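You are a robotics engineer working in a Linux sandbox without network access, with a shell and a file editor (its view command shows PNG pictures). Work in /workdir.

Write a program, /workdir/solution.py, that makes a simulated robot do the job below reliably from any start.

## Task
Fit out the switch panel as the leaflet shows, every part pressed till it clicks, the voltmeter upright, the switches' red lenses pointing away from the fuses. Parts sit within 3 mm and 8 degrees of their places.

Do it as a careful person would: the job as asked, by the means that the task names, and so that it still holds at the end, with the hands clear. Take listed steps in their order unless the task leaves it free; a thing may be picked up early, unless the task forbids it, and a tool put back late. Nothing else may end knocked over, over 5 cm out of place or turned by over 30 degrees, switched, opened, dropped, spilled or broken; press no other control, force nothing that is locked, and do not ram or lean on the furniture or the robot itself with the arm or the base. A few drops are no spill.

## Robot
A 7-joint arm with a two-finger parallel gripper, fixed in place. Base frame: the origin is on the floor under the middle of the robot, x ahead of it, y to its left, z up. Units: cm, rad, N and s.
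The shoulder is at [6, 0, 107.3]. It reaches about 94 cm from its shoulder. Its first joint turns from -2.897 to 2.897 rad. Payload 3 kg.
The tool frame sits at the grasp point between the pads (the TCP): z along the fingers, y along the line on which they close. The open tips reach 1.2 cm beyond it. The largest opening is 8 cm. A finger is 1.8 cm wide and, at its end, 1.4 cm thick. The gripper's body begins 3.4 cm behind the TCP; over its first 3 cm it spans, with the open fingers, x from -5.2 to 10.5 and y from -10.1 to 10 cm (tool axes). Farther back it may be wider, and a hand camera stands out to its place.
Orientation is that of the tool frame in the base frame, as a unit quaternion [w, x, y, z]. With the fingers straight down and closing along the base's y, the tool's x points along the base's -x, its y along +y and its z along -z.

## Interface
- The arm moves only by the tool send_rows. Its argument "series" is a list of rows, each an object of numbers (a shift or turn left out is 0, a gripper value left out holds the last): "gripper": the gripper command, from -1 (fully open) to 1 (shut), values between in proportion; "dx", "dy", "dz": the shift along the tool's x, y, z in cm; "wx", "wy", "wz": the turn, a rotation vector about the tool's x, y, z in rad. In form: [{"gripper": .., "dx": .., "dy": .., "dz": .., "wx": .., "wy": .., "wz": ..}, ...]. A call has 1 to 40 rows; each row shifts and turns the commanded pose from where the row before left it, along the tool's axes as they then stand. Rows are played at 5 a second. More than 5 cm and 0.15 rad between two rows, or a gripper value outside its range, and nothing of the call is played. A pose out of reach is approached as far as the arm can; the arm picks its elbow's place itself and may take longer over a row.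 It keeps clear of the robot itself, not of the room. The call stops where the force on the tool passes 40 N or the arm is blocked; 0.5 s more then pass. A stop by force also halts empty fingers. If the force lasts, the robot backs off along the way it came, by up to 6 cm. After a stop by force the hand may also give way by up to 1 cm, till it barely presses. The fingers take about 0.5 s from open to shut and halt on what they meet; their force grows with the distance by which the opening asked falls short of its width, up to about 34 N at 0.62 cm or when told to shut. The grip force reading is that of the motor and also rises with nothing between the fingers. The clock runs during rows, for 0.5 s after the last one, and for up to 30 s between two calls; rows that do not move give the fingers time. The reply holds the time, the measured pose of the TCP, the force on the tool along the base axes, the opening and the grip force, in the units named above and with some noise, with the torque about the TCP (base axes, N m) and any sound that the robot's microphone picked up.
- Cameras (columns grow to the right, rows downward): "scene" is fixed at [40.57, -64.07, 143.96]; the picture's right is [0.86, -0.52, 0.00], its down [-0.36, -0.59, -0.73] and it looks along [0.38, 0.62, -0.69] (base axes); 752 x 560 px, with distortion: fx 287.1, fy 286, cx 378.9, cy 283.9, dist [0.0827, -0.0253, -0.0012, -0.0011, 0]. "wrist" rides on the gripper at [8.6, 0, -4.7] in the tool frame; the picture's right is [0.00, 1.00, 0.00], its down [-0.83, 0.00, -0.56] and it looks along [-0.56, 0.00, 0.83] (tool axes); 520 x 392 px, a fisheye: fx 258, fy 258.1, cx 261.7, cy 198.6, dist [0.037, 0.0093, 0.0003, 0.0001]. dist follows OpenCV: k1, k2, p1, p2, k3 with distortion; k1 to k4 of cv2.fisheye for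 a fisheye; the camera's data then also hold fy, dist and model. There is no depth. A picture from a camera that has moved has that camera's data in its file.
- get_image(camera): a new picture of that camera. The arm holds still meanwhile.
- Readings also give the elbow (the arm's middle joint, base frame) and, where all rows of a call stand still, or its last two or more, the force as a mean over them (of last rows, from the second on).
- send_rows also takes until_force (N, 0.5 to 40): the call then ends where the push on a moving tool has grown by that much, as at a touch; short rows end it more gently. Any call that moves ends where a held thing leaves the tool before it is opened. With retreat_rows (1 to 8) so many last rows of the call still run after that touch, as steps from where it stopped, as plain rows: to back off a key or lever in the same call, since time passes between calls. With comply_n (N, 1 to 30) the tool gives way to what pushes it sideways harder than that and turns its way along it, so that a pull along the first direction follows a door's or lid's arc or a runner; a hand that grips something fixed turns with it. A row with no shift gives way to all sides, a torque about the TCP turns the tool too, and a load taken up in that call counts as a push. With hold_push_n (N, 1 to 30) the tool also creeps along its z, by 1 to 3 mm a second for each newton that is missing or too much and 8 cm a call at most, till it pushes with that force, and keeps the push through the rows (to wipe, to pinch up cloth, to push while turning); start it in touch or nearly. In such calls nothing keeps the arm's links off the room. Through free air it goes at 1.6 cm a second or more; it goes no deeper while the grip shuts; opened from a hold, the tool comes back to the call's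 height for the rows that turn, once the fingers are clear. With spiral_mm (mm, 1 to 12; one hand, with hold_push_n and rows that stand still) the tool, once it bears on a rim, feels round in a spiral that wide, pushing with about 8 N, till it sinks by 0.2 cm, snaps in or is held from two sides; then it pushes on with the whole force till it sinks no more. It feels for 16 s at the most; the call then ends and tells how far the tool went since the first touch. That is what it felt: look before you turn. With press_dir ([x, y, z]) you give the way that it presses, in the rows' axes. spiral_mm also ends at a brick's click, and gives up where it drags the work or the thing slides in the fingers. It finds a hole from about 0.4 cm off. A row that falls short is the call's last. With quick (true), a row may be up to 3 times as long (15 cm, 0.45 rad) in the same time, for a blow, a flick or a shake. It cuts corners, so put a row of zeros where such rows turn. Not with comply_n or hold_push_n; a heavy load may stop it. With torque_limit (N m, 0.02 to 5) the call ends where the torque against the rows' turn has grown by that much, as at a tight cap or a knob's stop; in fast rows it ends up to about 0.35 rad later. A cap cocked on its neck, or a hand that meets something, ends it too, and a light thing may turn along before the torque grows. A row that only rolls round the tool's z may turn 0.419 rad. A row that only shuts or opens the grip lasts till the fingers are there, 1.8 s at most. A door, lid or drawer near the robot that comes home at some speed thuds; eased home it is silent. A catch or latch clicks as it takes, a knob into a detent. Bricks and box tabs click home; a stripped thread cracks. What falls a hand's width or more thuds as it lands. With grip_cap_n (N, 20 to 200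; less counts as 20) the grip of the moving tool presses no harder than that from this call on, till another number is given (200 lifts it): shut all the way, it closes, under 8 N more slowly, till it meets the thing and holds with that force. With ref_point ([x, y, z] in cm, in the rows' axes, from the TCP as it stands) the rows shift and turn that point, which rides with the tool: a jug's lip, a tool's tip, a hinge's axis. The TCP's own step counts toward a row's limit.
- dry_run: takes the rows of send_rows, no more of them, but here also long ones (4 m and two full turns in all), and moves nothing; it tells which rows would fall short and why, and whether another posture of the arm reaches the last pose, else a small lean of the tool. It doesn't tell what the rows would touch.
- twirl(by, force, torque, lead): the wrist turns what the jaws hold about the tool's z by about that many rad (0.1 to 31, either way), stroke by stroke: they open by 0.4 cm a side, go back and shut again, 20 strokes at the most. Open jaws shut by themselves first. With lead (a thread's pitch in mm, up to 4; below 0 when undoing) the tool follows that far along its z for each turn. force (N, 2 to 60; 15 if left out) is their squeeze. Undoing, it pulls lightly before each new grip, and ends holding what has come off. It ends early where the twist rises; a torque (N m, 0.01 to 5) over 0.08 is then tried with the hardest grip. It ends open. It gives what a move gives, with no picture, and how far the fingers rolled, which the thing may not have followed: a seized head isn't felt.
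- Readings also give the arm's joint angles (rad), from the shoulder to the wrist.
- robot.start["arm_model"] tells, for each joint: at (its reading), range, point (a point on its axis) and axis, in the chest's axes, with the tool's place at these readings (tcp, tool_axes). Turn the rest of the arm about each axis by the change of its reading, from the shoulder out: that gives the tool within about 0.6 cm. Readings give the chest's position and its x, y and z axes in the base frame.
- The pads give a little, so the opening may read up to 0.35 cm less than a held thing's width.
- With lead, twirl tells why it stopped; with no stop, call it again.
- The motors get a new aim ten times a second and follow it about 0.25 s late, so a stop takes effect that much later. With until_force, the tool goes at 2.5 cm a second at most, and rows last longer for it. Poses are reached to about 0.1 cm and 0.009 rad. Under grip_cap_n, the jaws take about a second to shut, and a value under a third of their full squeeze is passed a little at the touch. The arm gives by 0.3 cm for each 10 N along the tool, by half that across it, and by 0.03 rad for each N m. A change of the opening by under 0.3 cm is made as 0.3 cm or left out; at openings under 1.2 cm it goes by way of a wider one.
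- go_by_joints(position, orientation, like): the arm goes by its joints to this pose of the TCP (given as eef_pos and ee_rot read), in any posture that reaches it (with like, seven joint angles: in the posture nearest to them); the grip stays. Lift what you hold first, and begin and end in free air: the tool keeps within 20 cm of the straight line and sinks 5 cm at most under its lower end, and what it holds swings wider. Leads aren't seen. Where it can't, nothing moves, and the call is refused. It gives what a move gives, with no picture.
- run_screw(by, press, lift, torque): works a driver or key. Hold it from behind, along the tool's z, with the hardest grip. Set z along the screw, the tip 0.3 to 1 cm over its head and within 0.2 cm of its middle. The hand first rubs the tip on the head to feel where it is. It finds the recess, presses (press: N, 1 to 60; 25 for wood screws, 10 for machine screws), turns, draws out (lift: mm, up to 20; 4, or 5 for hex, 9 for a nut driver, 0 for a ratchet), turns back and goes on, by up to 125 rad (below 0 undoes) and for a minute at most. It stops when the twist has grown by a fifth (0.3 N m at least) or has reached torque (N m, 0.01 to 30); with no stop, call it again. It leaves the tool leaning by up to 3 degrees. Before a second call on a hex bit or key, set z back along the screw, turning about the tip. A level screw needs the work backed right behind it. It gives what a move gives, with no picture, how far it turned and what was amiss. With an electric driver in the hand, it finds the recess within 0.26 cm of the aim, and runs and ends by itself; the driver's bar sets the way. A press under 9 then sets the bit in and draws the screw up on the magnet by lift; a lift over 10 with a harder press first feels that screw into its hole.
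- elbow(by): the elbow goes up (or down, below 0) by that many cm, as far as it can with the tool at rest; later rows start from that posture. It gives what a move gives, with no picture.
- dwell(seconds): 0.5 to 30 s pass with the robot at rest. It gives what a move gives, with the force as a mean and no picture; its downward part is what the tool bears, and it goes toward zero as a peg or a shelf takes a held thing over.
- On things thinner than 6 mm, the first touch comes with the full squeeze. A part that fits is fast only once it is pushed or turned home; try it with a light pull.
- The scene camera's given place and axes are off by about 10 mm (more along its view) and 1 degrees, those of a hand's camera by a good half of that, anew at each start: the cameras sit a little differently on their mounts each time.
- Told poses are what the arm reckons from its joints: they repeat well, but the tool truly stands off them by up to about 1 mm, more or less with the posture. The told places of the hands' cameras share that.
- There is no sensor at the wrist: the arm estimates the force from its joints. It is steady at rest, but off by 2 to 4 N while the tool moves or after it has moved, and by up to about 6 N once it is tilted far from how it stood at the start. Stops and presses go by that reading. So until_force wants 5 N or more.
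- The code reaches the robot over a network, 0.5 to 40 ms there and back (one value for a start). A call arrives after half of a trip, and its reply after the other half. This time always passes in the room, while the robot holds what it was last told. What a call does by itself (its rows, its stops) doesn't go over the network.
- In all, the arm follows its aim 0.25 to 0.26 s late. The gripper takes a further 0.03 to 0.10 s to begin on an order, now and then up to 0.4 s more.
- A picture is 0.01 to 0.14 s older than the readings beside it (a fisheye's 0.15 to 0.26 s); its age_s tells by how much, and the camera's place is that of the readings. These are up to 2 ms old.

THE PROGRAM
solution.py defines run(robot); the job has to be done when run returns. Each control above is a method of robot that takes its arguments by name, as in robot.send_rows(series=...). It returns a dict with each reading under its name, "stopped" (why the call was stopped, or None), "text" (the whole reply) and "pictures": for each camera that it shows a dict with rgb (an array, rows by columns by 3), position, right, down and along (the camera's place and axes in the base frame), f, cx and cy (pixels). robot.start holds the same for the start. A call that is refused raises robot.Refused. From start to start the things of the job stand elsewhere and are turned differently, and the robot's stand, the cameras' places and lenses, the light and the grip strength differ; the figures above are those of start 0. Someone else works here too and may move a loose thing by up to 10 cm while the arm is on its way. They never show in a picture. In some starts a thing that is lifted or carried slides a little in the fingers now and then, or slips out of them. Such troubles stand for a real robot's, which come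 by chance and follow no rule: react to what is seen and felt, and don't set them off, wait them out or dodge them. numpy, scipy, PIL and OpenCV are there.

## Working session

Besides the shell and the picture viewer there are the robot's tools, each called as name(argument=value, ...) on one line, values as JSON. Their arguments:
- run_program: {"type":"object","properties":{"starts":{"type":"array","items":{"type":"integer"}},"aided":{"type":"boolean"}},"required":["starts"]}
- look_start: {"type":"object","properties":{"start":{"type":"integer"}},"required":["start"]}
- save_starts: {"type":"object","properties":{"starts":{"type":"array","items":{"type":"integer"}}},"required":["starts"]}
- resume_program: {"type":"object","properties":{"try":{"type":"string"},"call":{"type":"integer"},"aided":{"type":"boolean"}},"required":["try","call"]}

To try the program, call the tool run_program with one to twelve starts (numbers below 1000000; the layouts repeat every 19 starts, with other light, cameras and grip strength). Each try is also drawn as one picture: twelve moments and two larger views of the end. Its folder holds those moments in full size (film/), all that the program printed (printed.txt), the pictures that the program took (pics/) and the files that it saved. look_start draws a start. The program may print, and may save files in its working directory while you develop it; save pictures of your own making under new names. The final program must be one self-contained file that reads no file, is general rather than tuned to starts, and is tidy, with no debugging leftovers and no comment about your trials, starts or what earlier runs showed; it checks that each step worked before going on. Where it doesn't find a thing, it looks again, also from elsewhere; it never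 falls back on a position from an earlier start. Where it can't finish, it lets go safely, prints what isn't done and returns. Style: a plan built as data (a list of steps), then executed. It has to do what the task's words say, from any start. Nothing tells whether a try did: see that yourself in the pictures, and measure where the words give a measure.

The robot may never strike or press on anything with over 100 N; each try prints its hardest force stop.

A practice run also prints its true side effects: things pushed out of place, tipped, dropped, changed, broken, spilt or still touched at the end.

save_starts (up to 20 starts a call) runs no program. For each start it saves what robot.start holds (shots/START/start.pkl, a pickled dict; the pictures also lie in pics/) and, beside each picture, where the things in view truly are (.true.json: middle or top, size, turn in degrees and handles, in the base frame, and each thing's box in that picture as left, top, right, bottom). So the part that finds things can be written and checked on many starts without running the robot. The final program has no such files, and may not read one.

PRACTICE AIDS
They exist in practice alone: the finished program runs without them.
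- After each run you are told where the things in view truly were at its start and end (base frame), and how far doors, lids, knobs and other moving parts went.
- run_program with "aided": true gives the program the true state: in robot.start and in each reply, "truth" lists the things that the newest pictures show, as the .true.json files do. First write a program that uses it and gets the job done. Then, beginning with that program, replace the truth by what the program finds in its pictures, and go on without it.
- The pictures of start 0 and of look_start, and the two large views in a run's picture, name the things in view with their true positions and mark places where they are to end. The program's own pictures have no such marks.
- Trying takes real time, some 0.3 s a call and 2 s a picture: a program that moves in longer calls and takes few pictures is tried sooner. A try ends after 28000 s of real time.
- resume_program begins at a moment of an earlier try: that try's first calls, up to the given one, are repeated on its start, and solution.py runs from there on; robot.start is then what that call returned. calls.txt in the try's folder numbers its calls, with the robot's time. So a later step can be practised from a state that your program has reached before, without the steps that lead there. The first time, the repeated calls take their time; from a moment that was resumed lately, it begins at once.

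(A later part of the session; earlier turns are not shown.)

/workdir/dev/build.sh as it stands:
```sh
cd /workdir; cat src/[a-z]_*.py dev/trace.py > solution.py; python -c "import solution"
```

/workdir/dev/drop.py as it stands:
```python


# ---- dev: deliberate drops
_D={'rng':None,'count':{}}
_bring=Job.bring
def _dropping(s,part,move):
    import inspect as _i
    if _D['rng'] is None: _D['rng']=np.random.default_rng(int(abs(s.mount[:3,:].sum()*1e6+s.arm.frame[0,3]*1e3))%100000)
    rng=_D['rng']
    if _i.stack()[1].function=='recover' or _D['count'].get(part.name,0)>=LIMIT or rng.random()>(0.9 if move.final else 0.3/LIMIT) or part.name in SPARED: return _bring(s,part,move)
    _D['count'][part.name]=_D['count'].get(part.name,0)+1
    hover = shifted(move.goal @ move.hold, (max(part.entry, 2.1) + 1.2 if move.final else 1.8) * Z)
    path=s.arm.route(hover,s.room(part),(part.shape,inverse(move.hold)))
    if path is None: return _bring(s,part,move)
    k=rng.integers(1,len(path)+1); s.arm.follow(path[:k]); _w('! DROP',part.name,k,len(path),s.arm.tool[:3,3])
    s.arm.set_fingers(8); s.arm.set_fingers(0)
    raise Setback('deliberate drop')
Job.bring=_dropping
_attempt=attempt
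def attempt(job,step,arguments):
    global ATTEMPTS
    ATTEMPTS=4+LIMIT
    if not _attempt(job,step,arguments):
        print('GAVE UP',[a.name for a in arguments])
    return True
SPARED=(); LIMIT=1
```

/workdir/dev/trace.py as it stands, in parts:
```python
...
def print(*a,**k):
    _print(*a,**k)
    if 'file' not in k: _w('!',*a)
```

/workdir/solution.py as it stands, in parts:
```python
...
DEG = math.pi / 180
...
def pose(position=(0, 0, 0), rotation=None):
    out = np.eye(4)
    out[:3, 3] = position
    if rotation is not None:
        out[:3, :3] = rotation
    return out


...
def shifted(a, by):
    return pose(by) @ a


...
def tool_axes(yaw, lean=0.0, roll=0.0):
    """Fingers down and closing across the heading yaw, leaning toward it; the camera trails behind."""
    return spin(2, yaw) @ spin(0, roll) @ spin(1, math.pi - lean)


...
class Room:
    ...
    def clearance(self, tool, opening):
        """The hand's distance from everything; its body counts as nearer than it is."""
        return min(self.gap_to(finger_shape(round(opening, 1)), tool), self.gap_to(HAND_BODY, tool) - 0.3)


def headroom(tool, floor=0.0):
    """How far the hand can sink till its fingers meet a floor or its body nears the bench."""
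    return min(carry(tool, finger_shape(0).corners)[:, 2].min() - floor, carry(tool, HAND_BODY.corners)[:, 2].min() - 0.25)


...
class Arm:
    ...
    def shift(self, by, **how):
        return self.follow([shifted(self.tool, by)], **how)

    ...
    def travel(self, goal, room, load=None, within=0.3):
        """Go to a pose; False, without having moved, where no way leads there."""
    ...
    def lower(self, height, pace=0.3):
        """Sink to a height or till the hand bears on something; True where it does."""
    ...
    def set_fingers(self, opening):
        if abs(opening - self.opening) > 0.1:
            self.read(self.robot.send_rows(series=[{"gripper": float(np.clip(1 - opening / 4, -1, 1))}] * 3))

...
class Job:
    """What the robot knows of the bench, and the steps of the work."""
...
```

run_program(starts=[1007,2130,3251,4372,5493,6614,7735,8856,9977,11098], aided=false)

```text
start 1007: the program ran to its end; ended at 734 s after 543 calls; force stops 0; side effects: none; picture: runs/050_start1007/film.png
truly, at the start (base frame, cm): battery voltmeter middle [59.3, 11.9, 75.4], turned 42.0 degrees; round charger middle [82.1, -19.3, 75.7], turned 61.0 degrees; yellow rocker switch middle [55.4, -27.6, 75.2], turned 167.0 degrees; green rocker switch middle [73.7, -24.6, 75.2], turned -94.0 degrees; white rocker switch middle [73.5, -35.3, 75.2], turned -147.0 degrees; orange blade fuse middle [86.4, -27.3, 74.3], turned -141.0 degrees; red blade fuse middle [68.2, 16.6, 74.3], turned 170.0 degrees; blue blade fuse middle [68.2, -25.1, 74.3], turned 25.0 degrees; clear fuse cover middle [57.2, -14.4, 75.2], turned -46.0 degrees; black dust cap middle [84.1, -9.1, 75.0], turned 6.0 degrees; swivel spout middle [58.7, 27.5, 79.3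], turned -90.0 degrees; red inlet valve middle [61.0, 33.0, 76.0], turned -90.0 degrees; yellow outlet valve middle [61.0, 38.0, 76.0], turned -90.0 degrees; black riser middle [72.0, 34.0, 76.6], turned -90.0 degrees
truly, at the end (base frame, cm): battery voltmeter middle [74.7, -1.7, 77.7], turned -90.0 degrees; yellow rocker switch middle [74.4, -7.3, 77.9], turned -90.0 degrees; green rocker switch middle [74.4, -11.3, 77.9], turned -90.0 degrees; white rocker switch middle [74.4, -15.3, 77.9], turned -90.0 degrees; orange blade fuse middle [68.6, -7.2, 79.5], turned -90.0 degrees; red blade fuse middle [68.6, -11.3, 79.5], turned -90.0 degrees; blue blade fuse middle [68.6, -15.3, 79.5], turned -89.0 degrees; clear fuse cover middle [68.6, -11.3, 79.6], turned -90.0 degrees; black dust cap middle [69.5, -1.7, 79.4], turned 11.0 degrees; switch panel fascia middle [72.0, -8.1, 78.2], turned -90.0 degrees; leaflet middle [101.5, -12.9, 87.3], turned -92.0 degrees; swivel spout middle [58.7, 27.5, 79.3], turned -90.0 degrees; walnut wedge middle [70.7, -47.5, 75.1], turned 0.0 degrees; walnut wedge middle [79.7, -47.5, 75.1], turned 0.0 degrees
The panel is fitted out.

start 2130: the program ran to its end; ended at 1078 s after 784 calls; force stops 1, the hardest at 40 N; side effects: none; picture: runs/050_start2130/film.png
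truly, at the start (base frame, cm): battery voltmeter middle [68.2, 25.1, 75.4], turned -53.0 degrees; round charger middle [85.2, 3.8, 75.7], turned 140.0 degrees; yellow rocker switch middle [72.3, -25.0, 75.2], turned 103.0 degrees; green rocker switch middle [54.1, -0.7, 75.2], turned -86.0 degrees; white rocker switch middle [56.2, -22.6, 75.2], turned 30.0 degrees; orange blade fuse middle [83.8, -5.1, 74.3], turned 149.0 degrees; red blade fuse middle [70.6, 13.1, 74.3], turned -59.0 degrees; blue blade fuse middle [84.1, -18.5, 74.3], turned -93.0 degrees; clear fuse cover middle [57.5, -15.9, 75.2], turned 3.0 degrees; black dust cap middle [80.2, 16.9, 75.0], turned -153.0 degrees; switch panel fascia middle [72.0, -3.0, 78.2], turned -90.0 degrees
truly, at the end (base frame, cm): battery voltmeter middle [74.7, 3.4, 77.7], turned -90.0 degrees; yellow rocker switch middle [74.4, -2.2, 77.9], turned -90.0 degrees; green rocker switch middle [74.4, -6.2, 77.9], turned -90.0 degrees; white rocker switch middle [74.4, -10.2, 77.9], turned -90.0 degrees; orange blade fuse middle [68.7, -2.2, 79.4], turned 91.0 degrees; red blade fuse middle [68.6, -6.2, 79.4], turned -90.0 degrees; blue blade fuse middle [68.6, -10.2, 79.4], turned -90.0 degrees; clear fuse cover middle [68.6, -6.2, 79.6], turned -90.0 degrees; black dust cap middle [69.5, 3.4, 79.4], turned -153.0 degrees; switch panel fascia middle [72.0, -3.0, 78.2], turned -90.0 degrees; leaflet middle [100.4, 1.1, 87.3], turned -93.0 degrees; swivel spout middle [58.7, 32.5, 79.3], turned -90.0 degrees; walnut wedge middle [70.7, -42.5, 75.1], turned 0.0 degrees; walnut wedge middle [79.7, -42.5, 75.1], turned 0.0 degrees
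Setback: the arm was stopped on its way (stopped in row 29: the held thing left the tool; the commanded pose is now the measured one).
Setback: the arm was stopped on its way (stopped in row 33: the held thing left the tool; the commanded pose is now the measured one).
Setback: the fuse cover doesn't enter its seat.
The panel is fitted out.

start 3251: the program ran to its end; ended at 1419 s after 1022 calls; force stops 1, the hardest at 40 N; side effects: none; picture: runs/050_start3251/film.png
truly, at the start (base frame, cm): battery voltmeter middle [68.2, 25.1, 75.4], turned -53.0 degrees; round charger middle [85.2, 3.8, 75.7], turned 140.0 degrees; yellow rocker switch middle [72.3, -25.0, 75.2], turned 103.0 degrees; green rocker switch middle [54.1, -0.7, 75.2], turned -86.0 degrees; white rocker switch middle [56.2, -22.6, 75.2], turned 30.0 degrees; orange blade fuse middle [83.8, -5.1, 74.3], turned 149.0 degrees; red blade fuse middle [70.6, 13.1, 74.3], turned -59.0 degrees; blue blade fuse middle [84.1, -18.5, 74.3], turned -93.0 degrees; clear fuse cover middle [57.5, -15.9, 75.2], turned 3.0 degrees; black dust cap middle [80.2, 16.9, 75.0], turned -153.0 degrees; swivel spout middle [58.7, 32.5, 79.3], turned -90.0 degrees; red inlet valve middle [61.0, 38.0, 76.0], turned -90.0 degrees; yellow outlet valve middle [61.0, 43.0, 76.0], turned -90.0 degrees; black riser middle [72.0, 39.0, 76.6], turned -90.0 degrees
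truly, at the end (base frame, cm): battery voltmeter middle [74.7, 3.4, 77.7], turned -90.0 degrees; yellow rocker switch middle [74.4, -2.2, 77.9], turned -90.0 degrees; green rocker switch middle [74.4, -6.2, 77.9], turned -90.0 degrees; white rocker switch middle [74.4, -10.2, 77.9], turned -90.0 degrees; orange blade fuse middle [68.6, -2.2, 79.5], turned -90.0 degrees; red blade fuse middle [68.6, -6.2, 79.4], turned -90.0 degrees; blue blade fuse middle [68.6, -10.2, 79.5], turned -89.0 degrees; clear fuse cover middle [68.6, -6.2, 79.6], turned -90.0 degrees; black dust cap middle [69.5, 3.4, 79.4], turned -151.0 degrees; switch panel fascia middle [72.0, -3.0, 78.2], turned -90.0 degrees; leaflet middle [100.4, 1.1, 87.3], turned -93.0 degrees; swivel spout middle [58.7, 32.5, 79.3], turned -90.0 degrees; walnut wedge middle [70.7, -42.5, 75.1], turned 0.0 degrees; walnut wedge middle [79.7, -42.5, 75.1], turned 0.0 degrees
Setback: the arm was stopped on its way (stopped in row 9: the held thing left the tool; the commanded pose is now the measured one).
Setback: the red fuse doesn't click.
Setback: the orange fuse doesn't enter its seat.
Setback: the orange fuse doesn't click.
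The panel is fitted out.

start 4372: the program ran to its end; ended at 815 s after 611 calls; force stops 1, the hardest at 40 N; side effects: none; picture: runs/050_start4372/film.png
truly, at the start (base frame, cm): battery voltmeter middle [68.3, 25.1, 75.4], turned -53.0 degrees; round charger middle [85.2, 3.8, 75.7], turned 140.0 degrees; yellow rocker switch middle [72.3, -25.1, 75.2], turned 103.0 degrees; green rocker switch middle [54.1, -0.7, 75.2], turned -86.0 degrees; white rocker switch middle [56.2, -22.6, 75.2], turned 30.0 degrees; orange blade fuse middle [83.8, -5.1, 74.3], turned 149.0 degrees; red blade fuse middle [70.6, 13.1, 74.3], turned -59.0 degrees; blue blade fuse middle [84.1, -18.5, 74.3], turned -93.0 degrees; clear fuse cover middle [57.5, -16.0, 75.2], turned 3.0 degrees; black dust cap middle [80.2, 16.9, 75.0], turned -153.0 degrees; switch panel fascia middle [72.0, -3.0, 78.2], turned -90.0 degrees
truly, at the end (base frame, cm): battery voltmeter middle [74.7, 3.4, 77.7], turned -90.0 degrees; yellow rocker switch middle [74.3, -2.2, 77.9], turned -90.0 degrees; green rocker switch middle [74.3, -6.2, 77.9], turned -90.0 degrees; white rocker switch middle [74.3, -10.2, 77.9], turned -90.0 degrees; orange blade fuse middle [68.6, -2.2, 79.4], turned -91.0 degrees; red blade fuse middle [68.6, -6.2, 79.5], turned -90.0 degrees; blue blade fuse middle [68.5, -10.2, 79.4], turned -90.0 degrees; clear fuse cover middle [68.5, -6.2, 79.6], turned -90.0 degrees; black dust cap middle [69.5, 3.4, 79.4], turned -156.0 degrees; switch panel fascia middle [71.9, -3.0, 78.2], turned -90.0 degrees; leaflet middle [100.4, 1.1, 87.3], turned -93.0 degrees; swivel spout middle [58.7, 32.5, 79.3], turned -90.0 degrees; walnut wedge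 middle [70.7, -42.5, 75.1], turned 0.0 degrees; walnut wedge middle [79.7, -42.5, 75.1], turned 0.0 degrees
Setback: the fingers closed to 0.0 cm on the orange fuse.
The panel is fitted out.

start 5493: the program ran to its end; ended at 768 s after 544 calls; force stops 0; side effects: none; picture: runs/050_start5493/film.png
truly, at the start (base frame, cm): battery voltmeter middle [68.3, 25.1, 75.4], turned -53.0 degrees; round charger middle [85.2, 3.8, 75.7], turned 140.0 degrees; yellow rocker switch middle [72.3, -25.1, 75.2], turned 103.0 degrees; green rocker switch middle [54.1, -0.7, 75.2], turned -86.0 degrees; white rocker switch middle [56.2, -22.6, 75.2], turned 30.0 degrees; orange blade fuse middle [83.8, -5.1, 74.3], turned 149.0 degrees; red blade fuse middle [70.6, 13.1, 74.3], turned -59.0 degrees; blue blade fuse middle [84.1, -18.5, 74.3], turned -93.0 degrees; clear fuse cover middle [57.5, -16.0, 75.2], turned 3.0 degrees; black dust cap middle [80.2, 16.9, 75.0], turned -153.0 degrees; swivel spout middle [58.7, 32.5, 79.3], turned -90.0 degrees; red inlet valve middle [61.0, 38.0, 76.0], turned -90.0 degrees; yellow outlet valve middle [61.0, 43.0, 76.0], turned -90.0 degrees; black riser middle [72.0, 39.0, 76.6], turned -90.0 degrees
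truly, at the end (base frame, cm): battery voltmeter middle [74.7, 3.4, 77.7], turned -90.0 degrees; yellow rocker switch middle [74.4, -2.2, 77.9], turned -90.0 degrees; green rocker switch middle [74.4, -6.2, 77.9], turned -90.0 degrees; white rocker switch middle [74.4, -10.2, 77.9], turned -90.0 degrees; orange blade fuse middle [68.7, -2.2, 79.4], turned -90.0 degrees; red blade fuse middle [68.6, -6.3, 79.4], turned -90.0 degrees; blue blade fuse middle [68.6, -10.2, 79.5], turned -90.0 degrees; clear fuse cover middle [68.6, -6.2, 79.6], turned -90.0 degrees; black dust cap middle [69.5, 3.4, 79.4], turned -168.0 degrees; switch panel fascia middle [72.0, -3.0, 78.2], turned -90.0 degrees; leaflet middle [100.4, 1.1, 87.3], turned -93.0 degrees; swivel spout middle [58.7, 32.5, 79.3], turned -90.0 degrees; walnut wedge middle [70.7, -42.5, 75.1], turned 0.0 degrees; walnut wedge middle [79.7, -42.5, 75.1], turned 0.0 degrees
The panel is fitted out.

start 6614: the program ran to its end; ended at 817 s after 586 calls; force stops 1, the hardest at 40 N; side effects: none; picture: runs/050_start6614/film.png
truly, at the start (base frame, cm): battery voltmeter middle [68.2, 25.1, 75.4], turned -53.0 degrees; round charger middle [85.2, 3.8, 75.7], turned 140.0 degrees; yellow rocker switch middle [72.3, -25.0, 75.2], turned 103.0 degrees; green rocker switch middle [54.1, -0.7, 75.2], turned -86.0 degrees; white rocker switch middle [56.2, -22.6, 75.2], turned 30.0 degrees; orange blade fuse middle [83.8, -5.1, 74.3], turned 149.0 degrees; red blade fuse middle [70.6, 13.1, 74.3], turned -59.0 degrees; blue blade fuse middle [84.1, -18.5, 74.3], turned -93.0 degrees; clear fuse cover middle [57.5, -15.9, 75.2], turned 3.0 degrees; black dust cap middle [80.2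, 16.9, 75.0], turned -153.0 degrees; swivel spout middle [58.7, 32.5, 79.3], turned -90.0 degrees; switch panel fascia middle [72.0, -3.0, 78.2], turned -90.0 degrees; red inlet valve middle [61.0, 38.0, 76.0], turned -90.0 degrees
truly, at the end (base frame, cm): battery voltmeter middle [74.7, 3.4, 77.7], turned -90.0 degrees; yellow rocker switch middle [74.4, -2.2, 77.9], turned -90.0 degrees; green rocker switch middle [74.4, -6.2, 77.9], turned -90.0 degrees; white rocker switch middle [74.4, -10.2, 77.9], turned -90.0 degrees; orange blade fuse middle [68.6, -2.3, 79.4], turned -90.0 degrees; red blade fuse middle [68.6, -6.3, 79.4], turned -90.0 degrees; blue blade fuse middle [68.6, -10.2, 79.4], turned -91.0 degrees; clear fuse cover middle [68.6, -6.2, 79.6], turned -90.0 degrees; black dust cap middle [69.5, 3.4, 79.4], turned -166.0 degrees; switch panel fascia middle [72.0, -3.0, 78.2], turned -90.0 degrees; leaflet middle [100.4, 1.1, 87.3], turned -93.0 degrees; swivel spout middle [58.7, 32.5, 79.3], turned -90.0 degrees; walnut wedge middle [70.7, -42.5, 75.1], turned 0.0 degrees; walnut wedge middle [79.7, -42.5, 75.1], turned 0.0 degrees
The panel is fitted out.

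start 7735: the program ran to its end; ended at 810 s after 586 calls; force stops 1, the hardest at 40 N; side effects: none; picture: runs/050_start7735/film.png
truly, at the start (base frame, cm): battery voltmeter middle [68.2, 25.1, 75.4], turned -53.0 degrees; round charger middle [85.2, 3.8, 75.7], turned 140.0 degrees; yellow rocker switch middle [72.3, -25.0, 75.2], turned 103.0 degrees; green rocker switch middle [54.1, -0.7, 75.2], turned -86.0 degrees; white rocker switch middle [56.2, -22.6, 75.2], turned 30.0 degrees; orange blade fuse middle [83.8, -5.1, 74.3], turned 149.0 degrees; red blade fuse middle [70.6, 13.1, 74.3], turned -59.0 degrees; clear fuse cover middle [57.5, -15.9, 75.2], turned 3.0 degrees; black dust cap middle [80.2, 16.9, 75.0], turned -153.0 degrees
truly, at the end (base frame, cm): battery voltmeter middle [74.7, 3.4, 77.7], turned -90.0 degrees; yellow rocker switch middle [74.4, -2.2, 77.9], turned -90.0 degrees; green rocker switch middle [74.4, -6.2, 77.9], turned -90.0 degrees; white rocker switch middle [74.4, -10.2, 77.9], turned -90.0 degrees; orange blade fuse middle [68.5, -2.2, 79.4], turned -90.0 degrees; red blade fuse middle [68.6, -6.2, 79.5], turned -90.0 degrees; blue blade fuse middle [68.6, -10.1, 79.5], turned -90.0 degrees; clear fuse cover middle [68.6, -6.2, 79.6], turned -90.0 degrees; black dust cap middle [69.5, 3.4, 79.4], turned -161.0 degrees; switch panel fascia middle [72.0, -3.0, 78.2], turned -90.0 degrees; leaflet middle [100.4, 1.1, 87.3], turned -93.0 degrees; swivel spout middle [58.7, 32.5, 79.3], turned -90.0 degrees; walnut wedge middle [70.7, -42.5, 75.1], turned 0.0 degrees; walnut wedge middle [79.7, -42.5, 75.1], turned 0.0 degrees
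The panel is fitted out.

start 8856: the program ran to its end; ended at 1311 s after 888 calls; force stops 0; side effects: none; picture: runs/050_start8856/film.png
truly, at the start (base frame, cm): battery voltmeter middle [68.2, 25.1, 75.4], turned -53.0 degrees; round charger middle [85.2, 3.8, 75.7], turned 140.0 degrees; yellow rocker switch middle [72.3, -25.0, 75.2], turned 103.0 degrees; green rocker switch middle [54.1, -0.7, 75.2], turned -86.0 degrees; white rocker switch middle [56.2, -22.6, 75.2], turned 30.0 degrees; orange blade fuse middle [83.8, -5.1, 74.3], turned 149.0 degrees; red blade fuse middle [70.6, 13.1, 74.3], turned -59.0 degrees; blue blade fuse middle [84.1, -18.5, 74.3], turned -93.0 degrees; clear fuse cover middle [57.5, -15.9, 75.2], turned 3.0 degrees; black dust cap middle [80.2, 16.9, 75.0], turned -153.0 degrees; swivel spout middle [58.7, 32.5, 79.3], turned -90.0 degrees; red inlet valve middle [61.0, 38.0, 76.0], turned -90.0 degrees; yellow outlet valve middle [61.0, 43.0, 76.0], turned -90.0 degrees; black riser middle [72.0, 39.0, 76.6], turned -90.0 degrees
truly, at the end (base frame, cm): battery voltmeter middle [74.7, 3.4, 77.7], turned -90.0 degrees; yellow rocker switch middle [74.4, -2.2, 77.9], turned -90.0 degrees; green rocker switch middle [74.4, -6.2, 77.9], turned -90.0 degrees; white rocker switch middle [74.4, -10.2, 77.9], turned -90.0 degrees; orange blade fuse middle [68.6, -2.2, 79.5], turned -90.0 degrees; red blade fuse middle [68.6, -6.2, 79.5], turned -91.0 degrees; blue blade fuse middle [68.6, -10.2, 79.4], turned -90.0 degrees; clear fuse cover middle [68.6, -6.2, 79.6], turned -90.0 degrees; black dust cap middle [69.5, 3.4, 79.4], turned -166.0 degrees; switch panel fascia middle [72.0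, -3.0, 78.2], turned -90.0 degrees; leaflet middle [100.4, 1.1, 87.3], turned -93.0 degrees; swivel spout middle [58.7, 32.5, 79.3], turned -90.0 degrees; walnut wedge middle [70.7, -42.5, 75.1], turned 0.0 degrees; walnut wedge middle [79.7, -42.5, 75.1], turned 0.0 degrees
Setback: the arm was stopped on its way (stopped in row 8: the held thing left the tool; the commanded pose is now the measured one).
Setback: there is no way to take the voltmeter.
The panel is fitted out.

start 9977: the program ran to its end; ended at 820 s after 605 calls; force stops 0; side effects: none; picture: runs/050_start9977/film.png
truly, at the start (base frame, cm): battery voltmeter middle [68.2, 25.1, 75.4], turned -53.0 degrees; round charger middle [85.2, 3.8, 75.7], turned 140.0 degrees; yellow rocker switch middle [72.3, -25.0, 75.2], turned 103.0 degrees; green rocker switch middle [54.1, -0.7, 75.2], turned -86.0 degrees; white rocker switch middle [56.2, -22.6, 75.2], turned 30.0 degrees; orange blade fuse middle [83.8, -5.1, 74.3], turned 149.0 degrees; red blade fuse middle [70.6, 13.1, 74.3], turned -59.0 degrees; blue blade fuse middle [84.1, -18.5, 74.3], turned -93.0 degrees; clear fuse cover middle [57.5, -15.9, 75.2], turned 3.0 degrees; black dust cap middle [80.2, 16.9, 75.0], turned -153.0 degrees; walnut wedge middle [70.7, -42.5, 75.1], turned 0.0 degrees
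truly, at the end (base frame, cm): battery voltmeter middle [74.7, 3.4, 77.7], turned -90.0 degrees; yellow rocker switch middle [74.4, -2.2, 77.9], turned -90.0 degrees; green rocker switch middle [74.4, -6.2, 77.9], turned -90.0 degrees; white rocker switch middle [74.4, -10.2, 77.9], turned -90.0 degrees; orange blade fuse middle [68.6, -2.3, 79.4], turned -90.0 degrees; red blade fuse middle [68.6, -6.3, 79.4], turned -90.0 degrees; blue blade fuse middle [68.6, -10.2, 79.5], turned -90.0 degrees; clear fuse cover middle [68.6, -6.2, 79.6], turned -90.0 degrees; black dust cap middle [69.5, 3.4, 79.4], turned -167.0 degrees; switch panel fascia middle [72.0, -3.0, 78.2], turned -90.0 degrees; leaflet middle [100.4, 1.1, 87.3], turned -93.0 degrees; swivel spout middle [58.7, 32.5, 79.3], turned -90.0 degrees; walnut wedge middle [70.7, -42.5, 75.1], turned 0.0 degrees; walnut wedge middle [79.7, -42.5, 75.1], turned 0.0 degrees
Setback: the arm was stopped on its way (stopped in row 5: the held thing left the tool; the commanded pose is now the measured one).
The panel is fitted out.

start 11098: the program ran to its end; ended at 755 s after 553 calls; force stops 0; side effects: none; picture: runs/050_start11098/film.png
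truly, at the start (base frame, cm): battery voltmeter middle [68.3, 25.1, 75.4], turned -53.0 degrees; round charger middle [85.2, 3.8, 75.7], turned 140.0 degrees; yellow rocker switch middle [72.3, -25.1, 75.2], turned 103.0 degrees; green rocker switch middle [54.1, -0.7, 75.2], turned -86.0 degrees; white rocker switch middle [56.2, -22.6, 75.2], turned 30.0 degrees; orange blade fuse middle [83.8, -5.1, 74.3], turned 149.0 degrees; red blade fuse middle [70.6, 13.1, 74.3], turned -59.0 degrees; blue blade fuse middle [84.1, -18.5, 74.3], turned -93.0 degrees; clear fuse cover middle [57.5, -16.0, 75.2], turned 3.0 degrees; black dust cap middle [80.2, 16.9, 75.0], turned -153.0 degrees; switch panel fascia middle [72.0, -3.0, 78.2], turned -90.0 degrees
truly, at the end (base frame, cm): battery voltmeter middle [74.7, 3.3, 77.7], turned -90.0 degrees; yellow rocker switch middle [74.4, -2.3, 77.9], turned -90.0 degrees; green rocker switch middle [74.4, -6.3, 77.9], turned -90.0 degrees; white rocker switch middle [74.4, -10.3, 77.9], turned -90.0 degrees; orange blade fuse middle [68.6, -2.3, 79.4], turned -90.0 degrees; red blade fuse middle [68.6, -6.2, 79.5], turned -89.0 degrees; blue blade fuse middle [68.6, -10.3, 79.5], turned -90.0 degrees; clear fuse cover middle [68.6, -6.3, 79.6], turned -90.0 degrees; black dust cap middle [69.5, 3.3, 79.4], turned -155.0 degrees; switch panel fascia middle [72.0, -3.1, 78.2], turned -90.0 degrees; leaflet middle [100.4, 1.1, 87.3], turned -93.0 degrees; swivel spout middle [58.7, 32.5, 79.3], turned -90.0 degrees; walnut wedge middle [70.7, -42.5, 75.1], turned 0.0 degrees; walnut wedge middle [79.7, -42.5, 75.1], turned 0.0 degrees
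The panel is fitted out.
```

```bash
cd /workdir && for f in runs/039*/trace.txt runs/047*/trace.txt runs/049*/trace.txt runs/038*/trace.txt; do awk -v f=$(basename $(dirname $f)) '/^> /{s=$0} /^# plan/{p=$0} /passed its limit/&&/^   [0-9]/{print f, s, "|", substr($0,4,95), "|", substr(p,8,95)}' $f; done | sed 's/  */ /g; s/: the force.*|/ |/' | cut -c1-220
```

```text
039_start4 > pick yellow switch | 338 t460 r3 [-0.85 2.45 9.05] F[ 1.4 -1.4 4.6] w0.00 stopped in row 1 | yellow switch final w4.34 o5.74 rough False merit 4.0 pick [-180. 0. 0.] place [-180. 
039_start4 > pick yellow switch | 361 t484 r3 [-0.71 2.68 9.07] F[ 1.3 -1.3 0.2] w0.00 stopped in row 1 | yellow switch final w4.34 o5.74 rough False merit 4.0 pick [-179. 0. 0.] place [-180. 
049_start10 > pick green switch | 361 t494 r18 [ 23.42 -14.78 1.51] F[0.6 1.4 4.5] w5.74 stopped in row 16 | green switch stage w4.34 o5.74 rough False merit 3.7 pick [-180. -45. 0.] place [-180. 40
049_start14 > pick red fuse | 604 t825 r8 [-10.4 -19.02 1.25] F[-0.7 2.1 -1.4] w3.22 stopped in row 6 | red fuse stage w1.82 o3.22 rough False merit 4.6 pick [37. 0. 0.] place [-225. 0. 0.] a
049_start17 > pick blue fuse | 543 t751 r3 [ 5.53 -11.48 1.64] F[-0.2 -1.5 3.5] w1.12 stopped in row 1 | blue fuse stage w1.92 o3.32 rough True merit 3.6 pick [-240. 10. -0.] place [45. 10. -0.] a
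049_start17 > pick blue fuse | 572 t784 r9 [ 6.61 -12.46 1.27] F[0.7 0.3 0.3] w3.35 stopped in row 7 | blue fuse stage w1.92 o3.32 rough True merit 4.1 pick [-257. 0. 0.] place [45. -0. -0.] a
```

```bash
cd /workdir && sh dev/build.sh && cat >> solution.py <<'EOF'
_pick=Job.pick
EOF
grep -c . runs/050_start6614/calls.txt; grep -v 'send_rows$\|get_image$\|dry_run$' runs/050_start6614/calls.txt | head -5; sed -n 1,3p runs/050_start6614/calls.txt
```

```text
586
1 1.0 s send_rows
2 1.1 s get_image
3 3.1 s dry_run
```

run_program(starts=[6614], aided=true)

```text
start 6614: the program ran to its end; ended at 776 s after 564 calls; force stops 0; side effects: none; picture: runs/051_start6614/film.png
truly, at the start (base frame, cm): battery voltmeter middle [68.2, 25.1, 75.4], turned -53.0 degrees; round charger middle [85.2, 3.8, 75.7], turned 140.0 degrees; yellow rocker switch middle [72.3, -25.0, 75.2], turned 103.0 degrees; green rocker switch middle [54.1, -0.7, 75.2], turned -86.0 degrees; white rocker switch middle [56.2, -22.6, 75.2], turned 30.0 degrees; orange blade fuse middle [83.8, -5.1, 74.3], turned 149.0 degrees; red blade fuse middle [70.6, 13.1, 74.3], turned -59.0 degrees; blue blade fuse middle [84.1, -18.5, 74.3], turned -93.0 degrees; clear fuse cover middle [57.5, -15.9, 75.2], turned 3.0 degrees; black dust cap middle [80.2, 16.9, 75.0], turned -153.0 degrees; swivel spout middle [58.7, 32.5, 79.3], turned -90.0 degrees; switch panel fascia middle [72.0, -3.0, 78.2], turned -90.0 degrees; red inlet valve middle [61.0, 38.0, 76.0], turned -90.0 degrees
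truly, at the end (base frame, cm): battery voltmeter middle [74.7, 3.4, 77.7], turned -90.0 degrees; yellow rocker switch middle [74.4, -2.2, 77.9], turned -90.0 degrees; green rocker switch middle [74.4, -6.2, 77.9], turned -89.0 degrees; white rocker switch middle [74.4, -10.2, 77.9], turned -90.0 degrees; orange blade fuse middle [68.6, -2.3, 79.4], turned -90.0 degrees; red blade fuse middle [68.6, -6.2, 79.4], turned -90.0 degrees; blue blade fuse middle [68.6, -10.3, 79.4], turned -90.0 degrees; clear fuse cover middle [68.6, -6.2, 79.6], turned -90.0 degrees; black dust cap middle [69.5, 3.4, 79.4], turned -166.0 degrees; switch panel fascia middle [72.0, -3.0, 78.2], turned -90.0 degrees; leaflet middle [100.4, 1.1, 87.3], turned -93.0 degrees; swivel spout middle [58.7, 32.5, 79.3], turned -90.0 degrees; walnut wedge middle [70.7, -42.5, 75.1], turned 0.0 degrees; walnut wedge middle [79.7, -42.5, 75.1], turned 0.0 degrees
The panel is fitted out.
unfitted [] calls 564 cpu 60
```

```bash
cd /workdir && python dev/resume.py 051 'charger' && cat >> solution.py <<'EOF'

def _exp(job,part):
    arm=job.arm
    for spot,yaw,lean in (((22,-10),0,0),((-22,-10),180,-40)):
        tool=pose((*spot,6),tool_axes(yaw*DEG,lean*DEG)); tool=shifted(tool,(4-headroom(tool))*Z)
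        for p in job.parts: p.clicked=True
        room=job.room()
        for dx in (0,3,-3,6,-6):
            t=shifted(tool,(dx,dx/2,0))
            if room.clearance(shifted(t,-3*Z),3)>0.5: break
        arm.set_fingers(3)
        if not arm.travel(t,room): print('no way'); continue
        arm.lower(t[2,3]-4.5,pace=0.1); floor=arm.tool[2,3]
        for pace in (0.5,0.3,0.2,0.1,0.06):
            out=[]
            for k in range(8):
                arm.shift((floor+0.9+0.03*k-arm.tool[2,3])*Z,pace=0.5)
                arm.shift((floor-0.1-arm.tool[2,3])*Z,pace=pace,until_force=18)
                out.append('-' if not arm.stopped else 'L' if 'limit' in arm.stopped else 'u')
            print(spot,pace,''.join(out))
        arm.shift(5*Z)
    raise SystemExit
def _fit(job,part):
    try: _exp(job,part)
    except SystemExit: pass
    Job.fit=lambda *a:None
_done=[]
def attempt(job,step,arguments):
    if arguments:
        if not _done: _done.append(1); _fit(job,None)
    elif not _done: step(job)
    return True
EOF
python -c "import solution"
```

```text
Traceback (most recent call last):
  File "/workdir/dev/resume.py", line 19, in <module>
    '''%(e['frame'].tolist(),e['offset'].tolist(),e['leaflet'].tolist(),{k:v.tolist() for k,v in e['poses'].items()},first)
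                                                  ^^^^^^^^^^^^^^^^^^^
AttributeError: 'NoneType' object has no attribute 'tolist'
```

```bash
cd /workdir; cat dev/final.sh; ls src; wc -l src/*; grep -n "pace=" src/*.py
```

```text
cd /workdir; cat src/[a-z]_*.py | grep -v '^ *trace(.*)$' > solution.py; python -c "import solution"; grep -c trace solution.py; wc -l solution.py; md5sum solution.py
a_geometry.py
b_models.py
c_view.py
d_find.py
e_arm.py
f_plan.py
g_job.py
  204 src/a_geometry.py
  169 src/b_models.py
  184 src/c_view.py
  277 src/d_find.py
  263 src/e_arm.py
  198 src/f_plan.py
  404 src/g_job.py
 1699 total
src/e_arm.py:144:    def follow(self, poses, pace=4.0, rest=0, **limits):
src/e_arm.py:220:    def lower(self, height, pace=0.3):
src/e_arm.py:224:            if self.shift((height - before) * Z, pace=pace, until_force=6):
src/e_arm.py:233:        if self.lower(goal[2, 3], pace=0.5) and self.tool[2, 3] > goal[2, 3] + 0.2:
src/e_arm.py:249:            self.shift(np.clip((force + 1 - self.force[2]) / 25, 0.1, 0.3) * down, pace=0.4, rest=2)
src/e_arm.py:255:                self.shift((self.force[2] - 2) / 30 * Z, pace=0.4, rest=2)
src/g_job.py:218:            arm.shift((move.goal - part.pose)[:3, 3], pace=0.5)
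src/g_job.py:219:        arm.shift(4.5 * Z, pace=1.5)
src/g_job.py:230:            if arm.lower(grasp[2, 3] - skim - 0.6, pace=0.2):
src/g_job.py:282:        self.arm.shift(4.5 * Z, pace=1.5)
src/g_job.py:310:            arm.shift((seated[2, 3] + max(part.entry, 2.1) + 1.2 - arm.tool[2, 3]) * Z, pace=0.5)
src/g_job.py:324:            if not arm.descend(above, 0.06) or not arm.lower(on_rim[2, 3] - 0.8, pace=0.12):
src/g_job.py:335:            arm.shift((above[2, 3] - arm.tool[2, 3] + 0.2) * Z, pace=0.3)
src/g_job.py:336:        arm.shift(1.5 * Z, pace=0.3)
src/g_job.py:351:        standing = arm.lower(tool[2, 3] + (part.short or -0.5), pace=0.25)
src/g_job.py:362:        arm.shift(4 * Z, pace=1.5)
```

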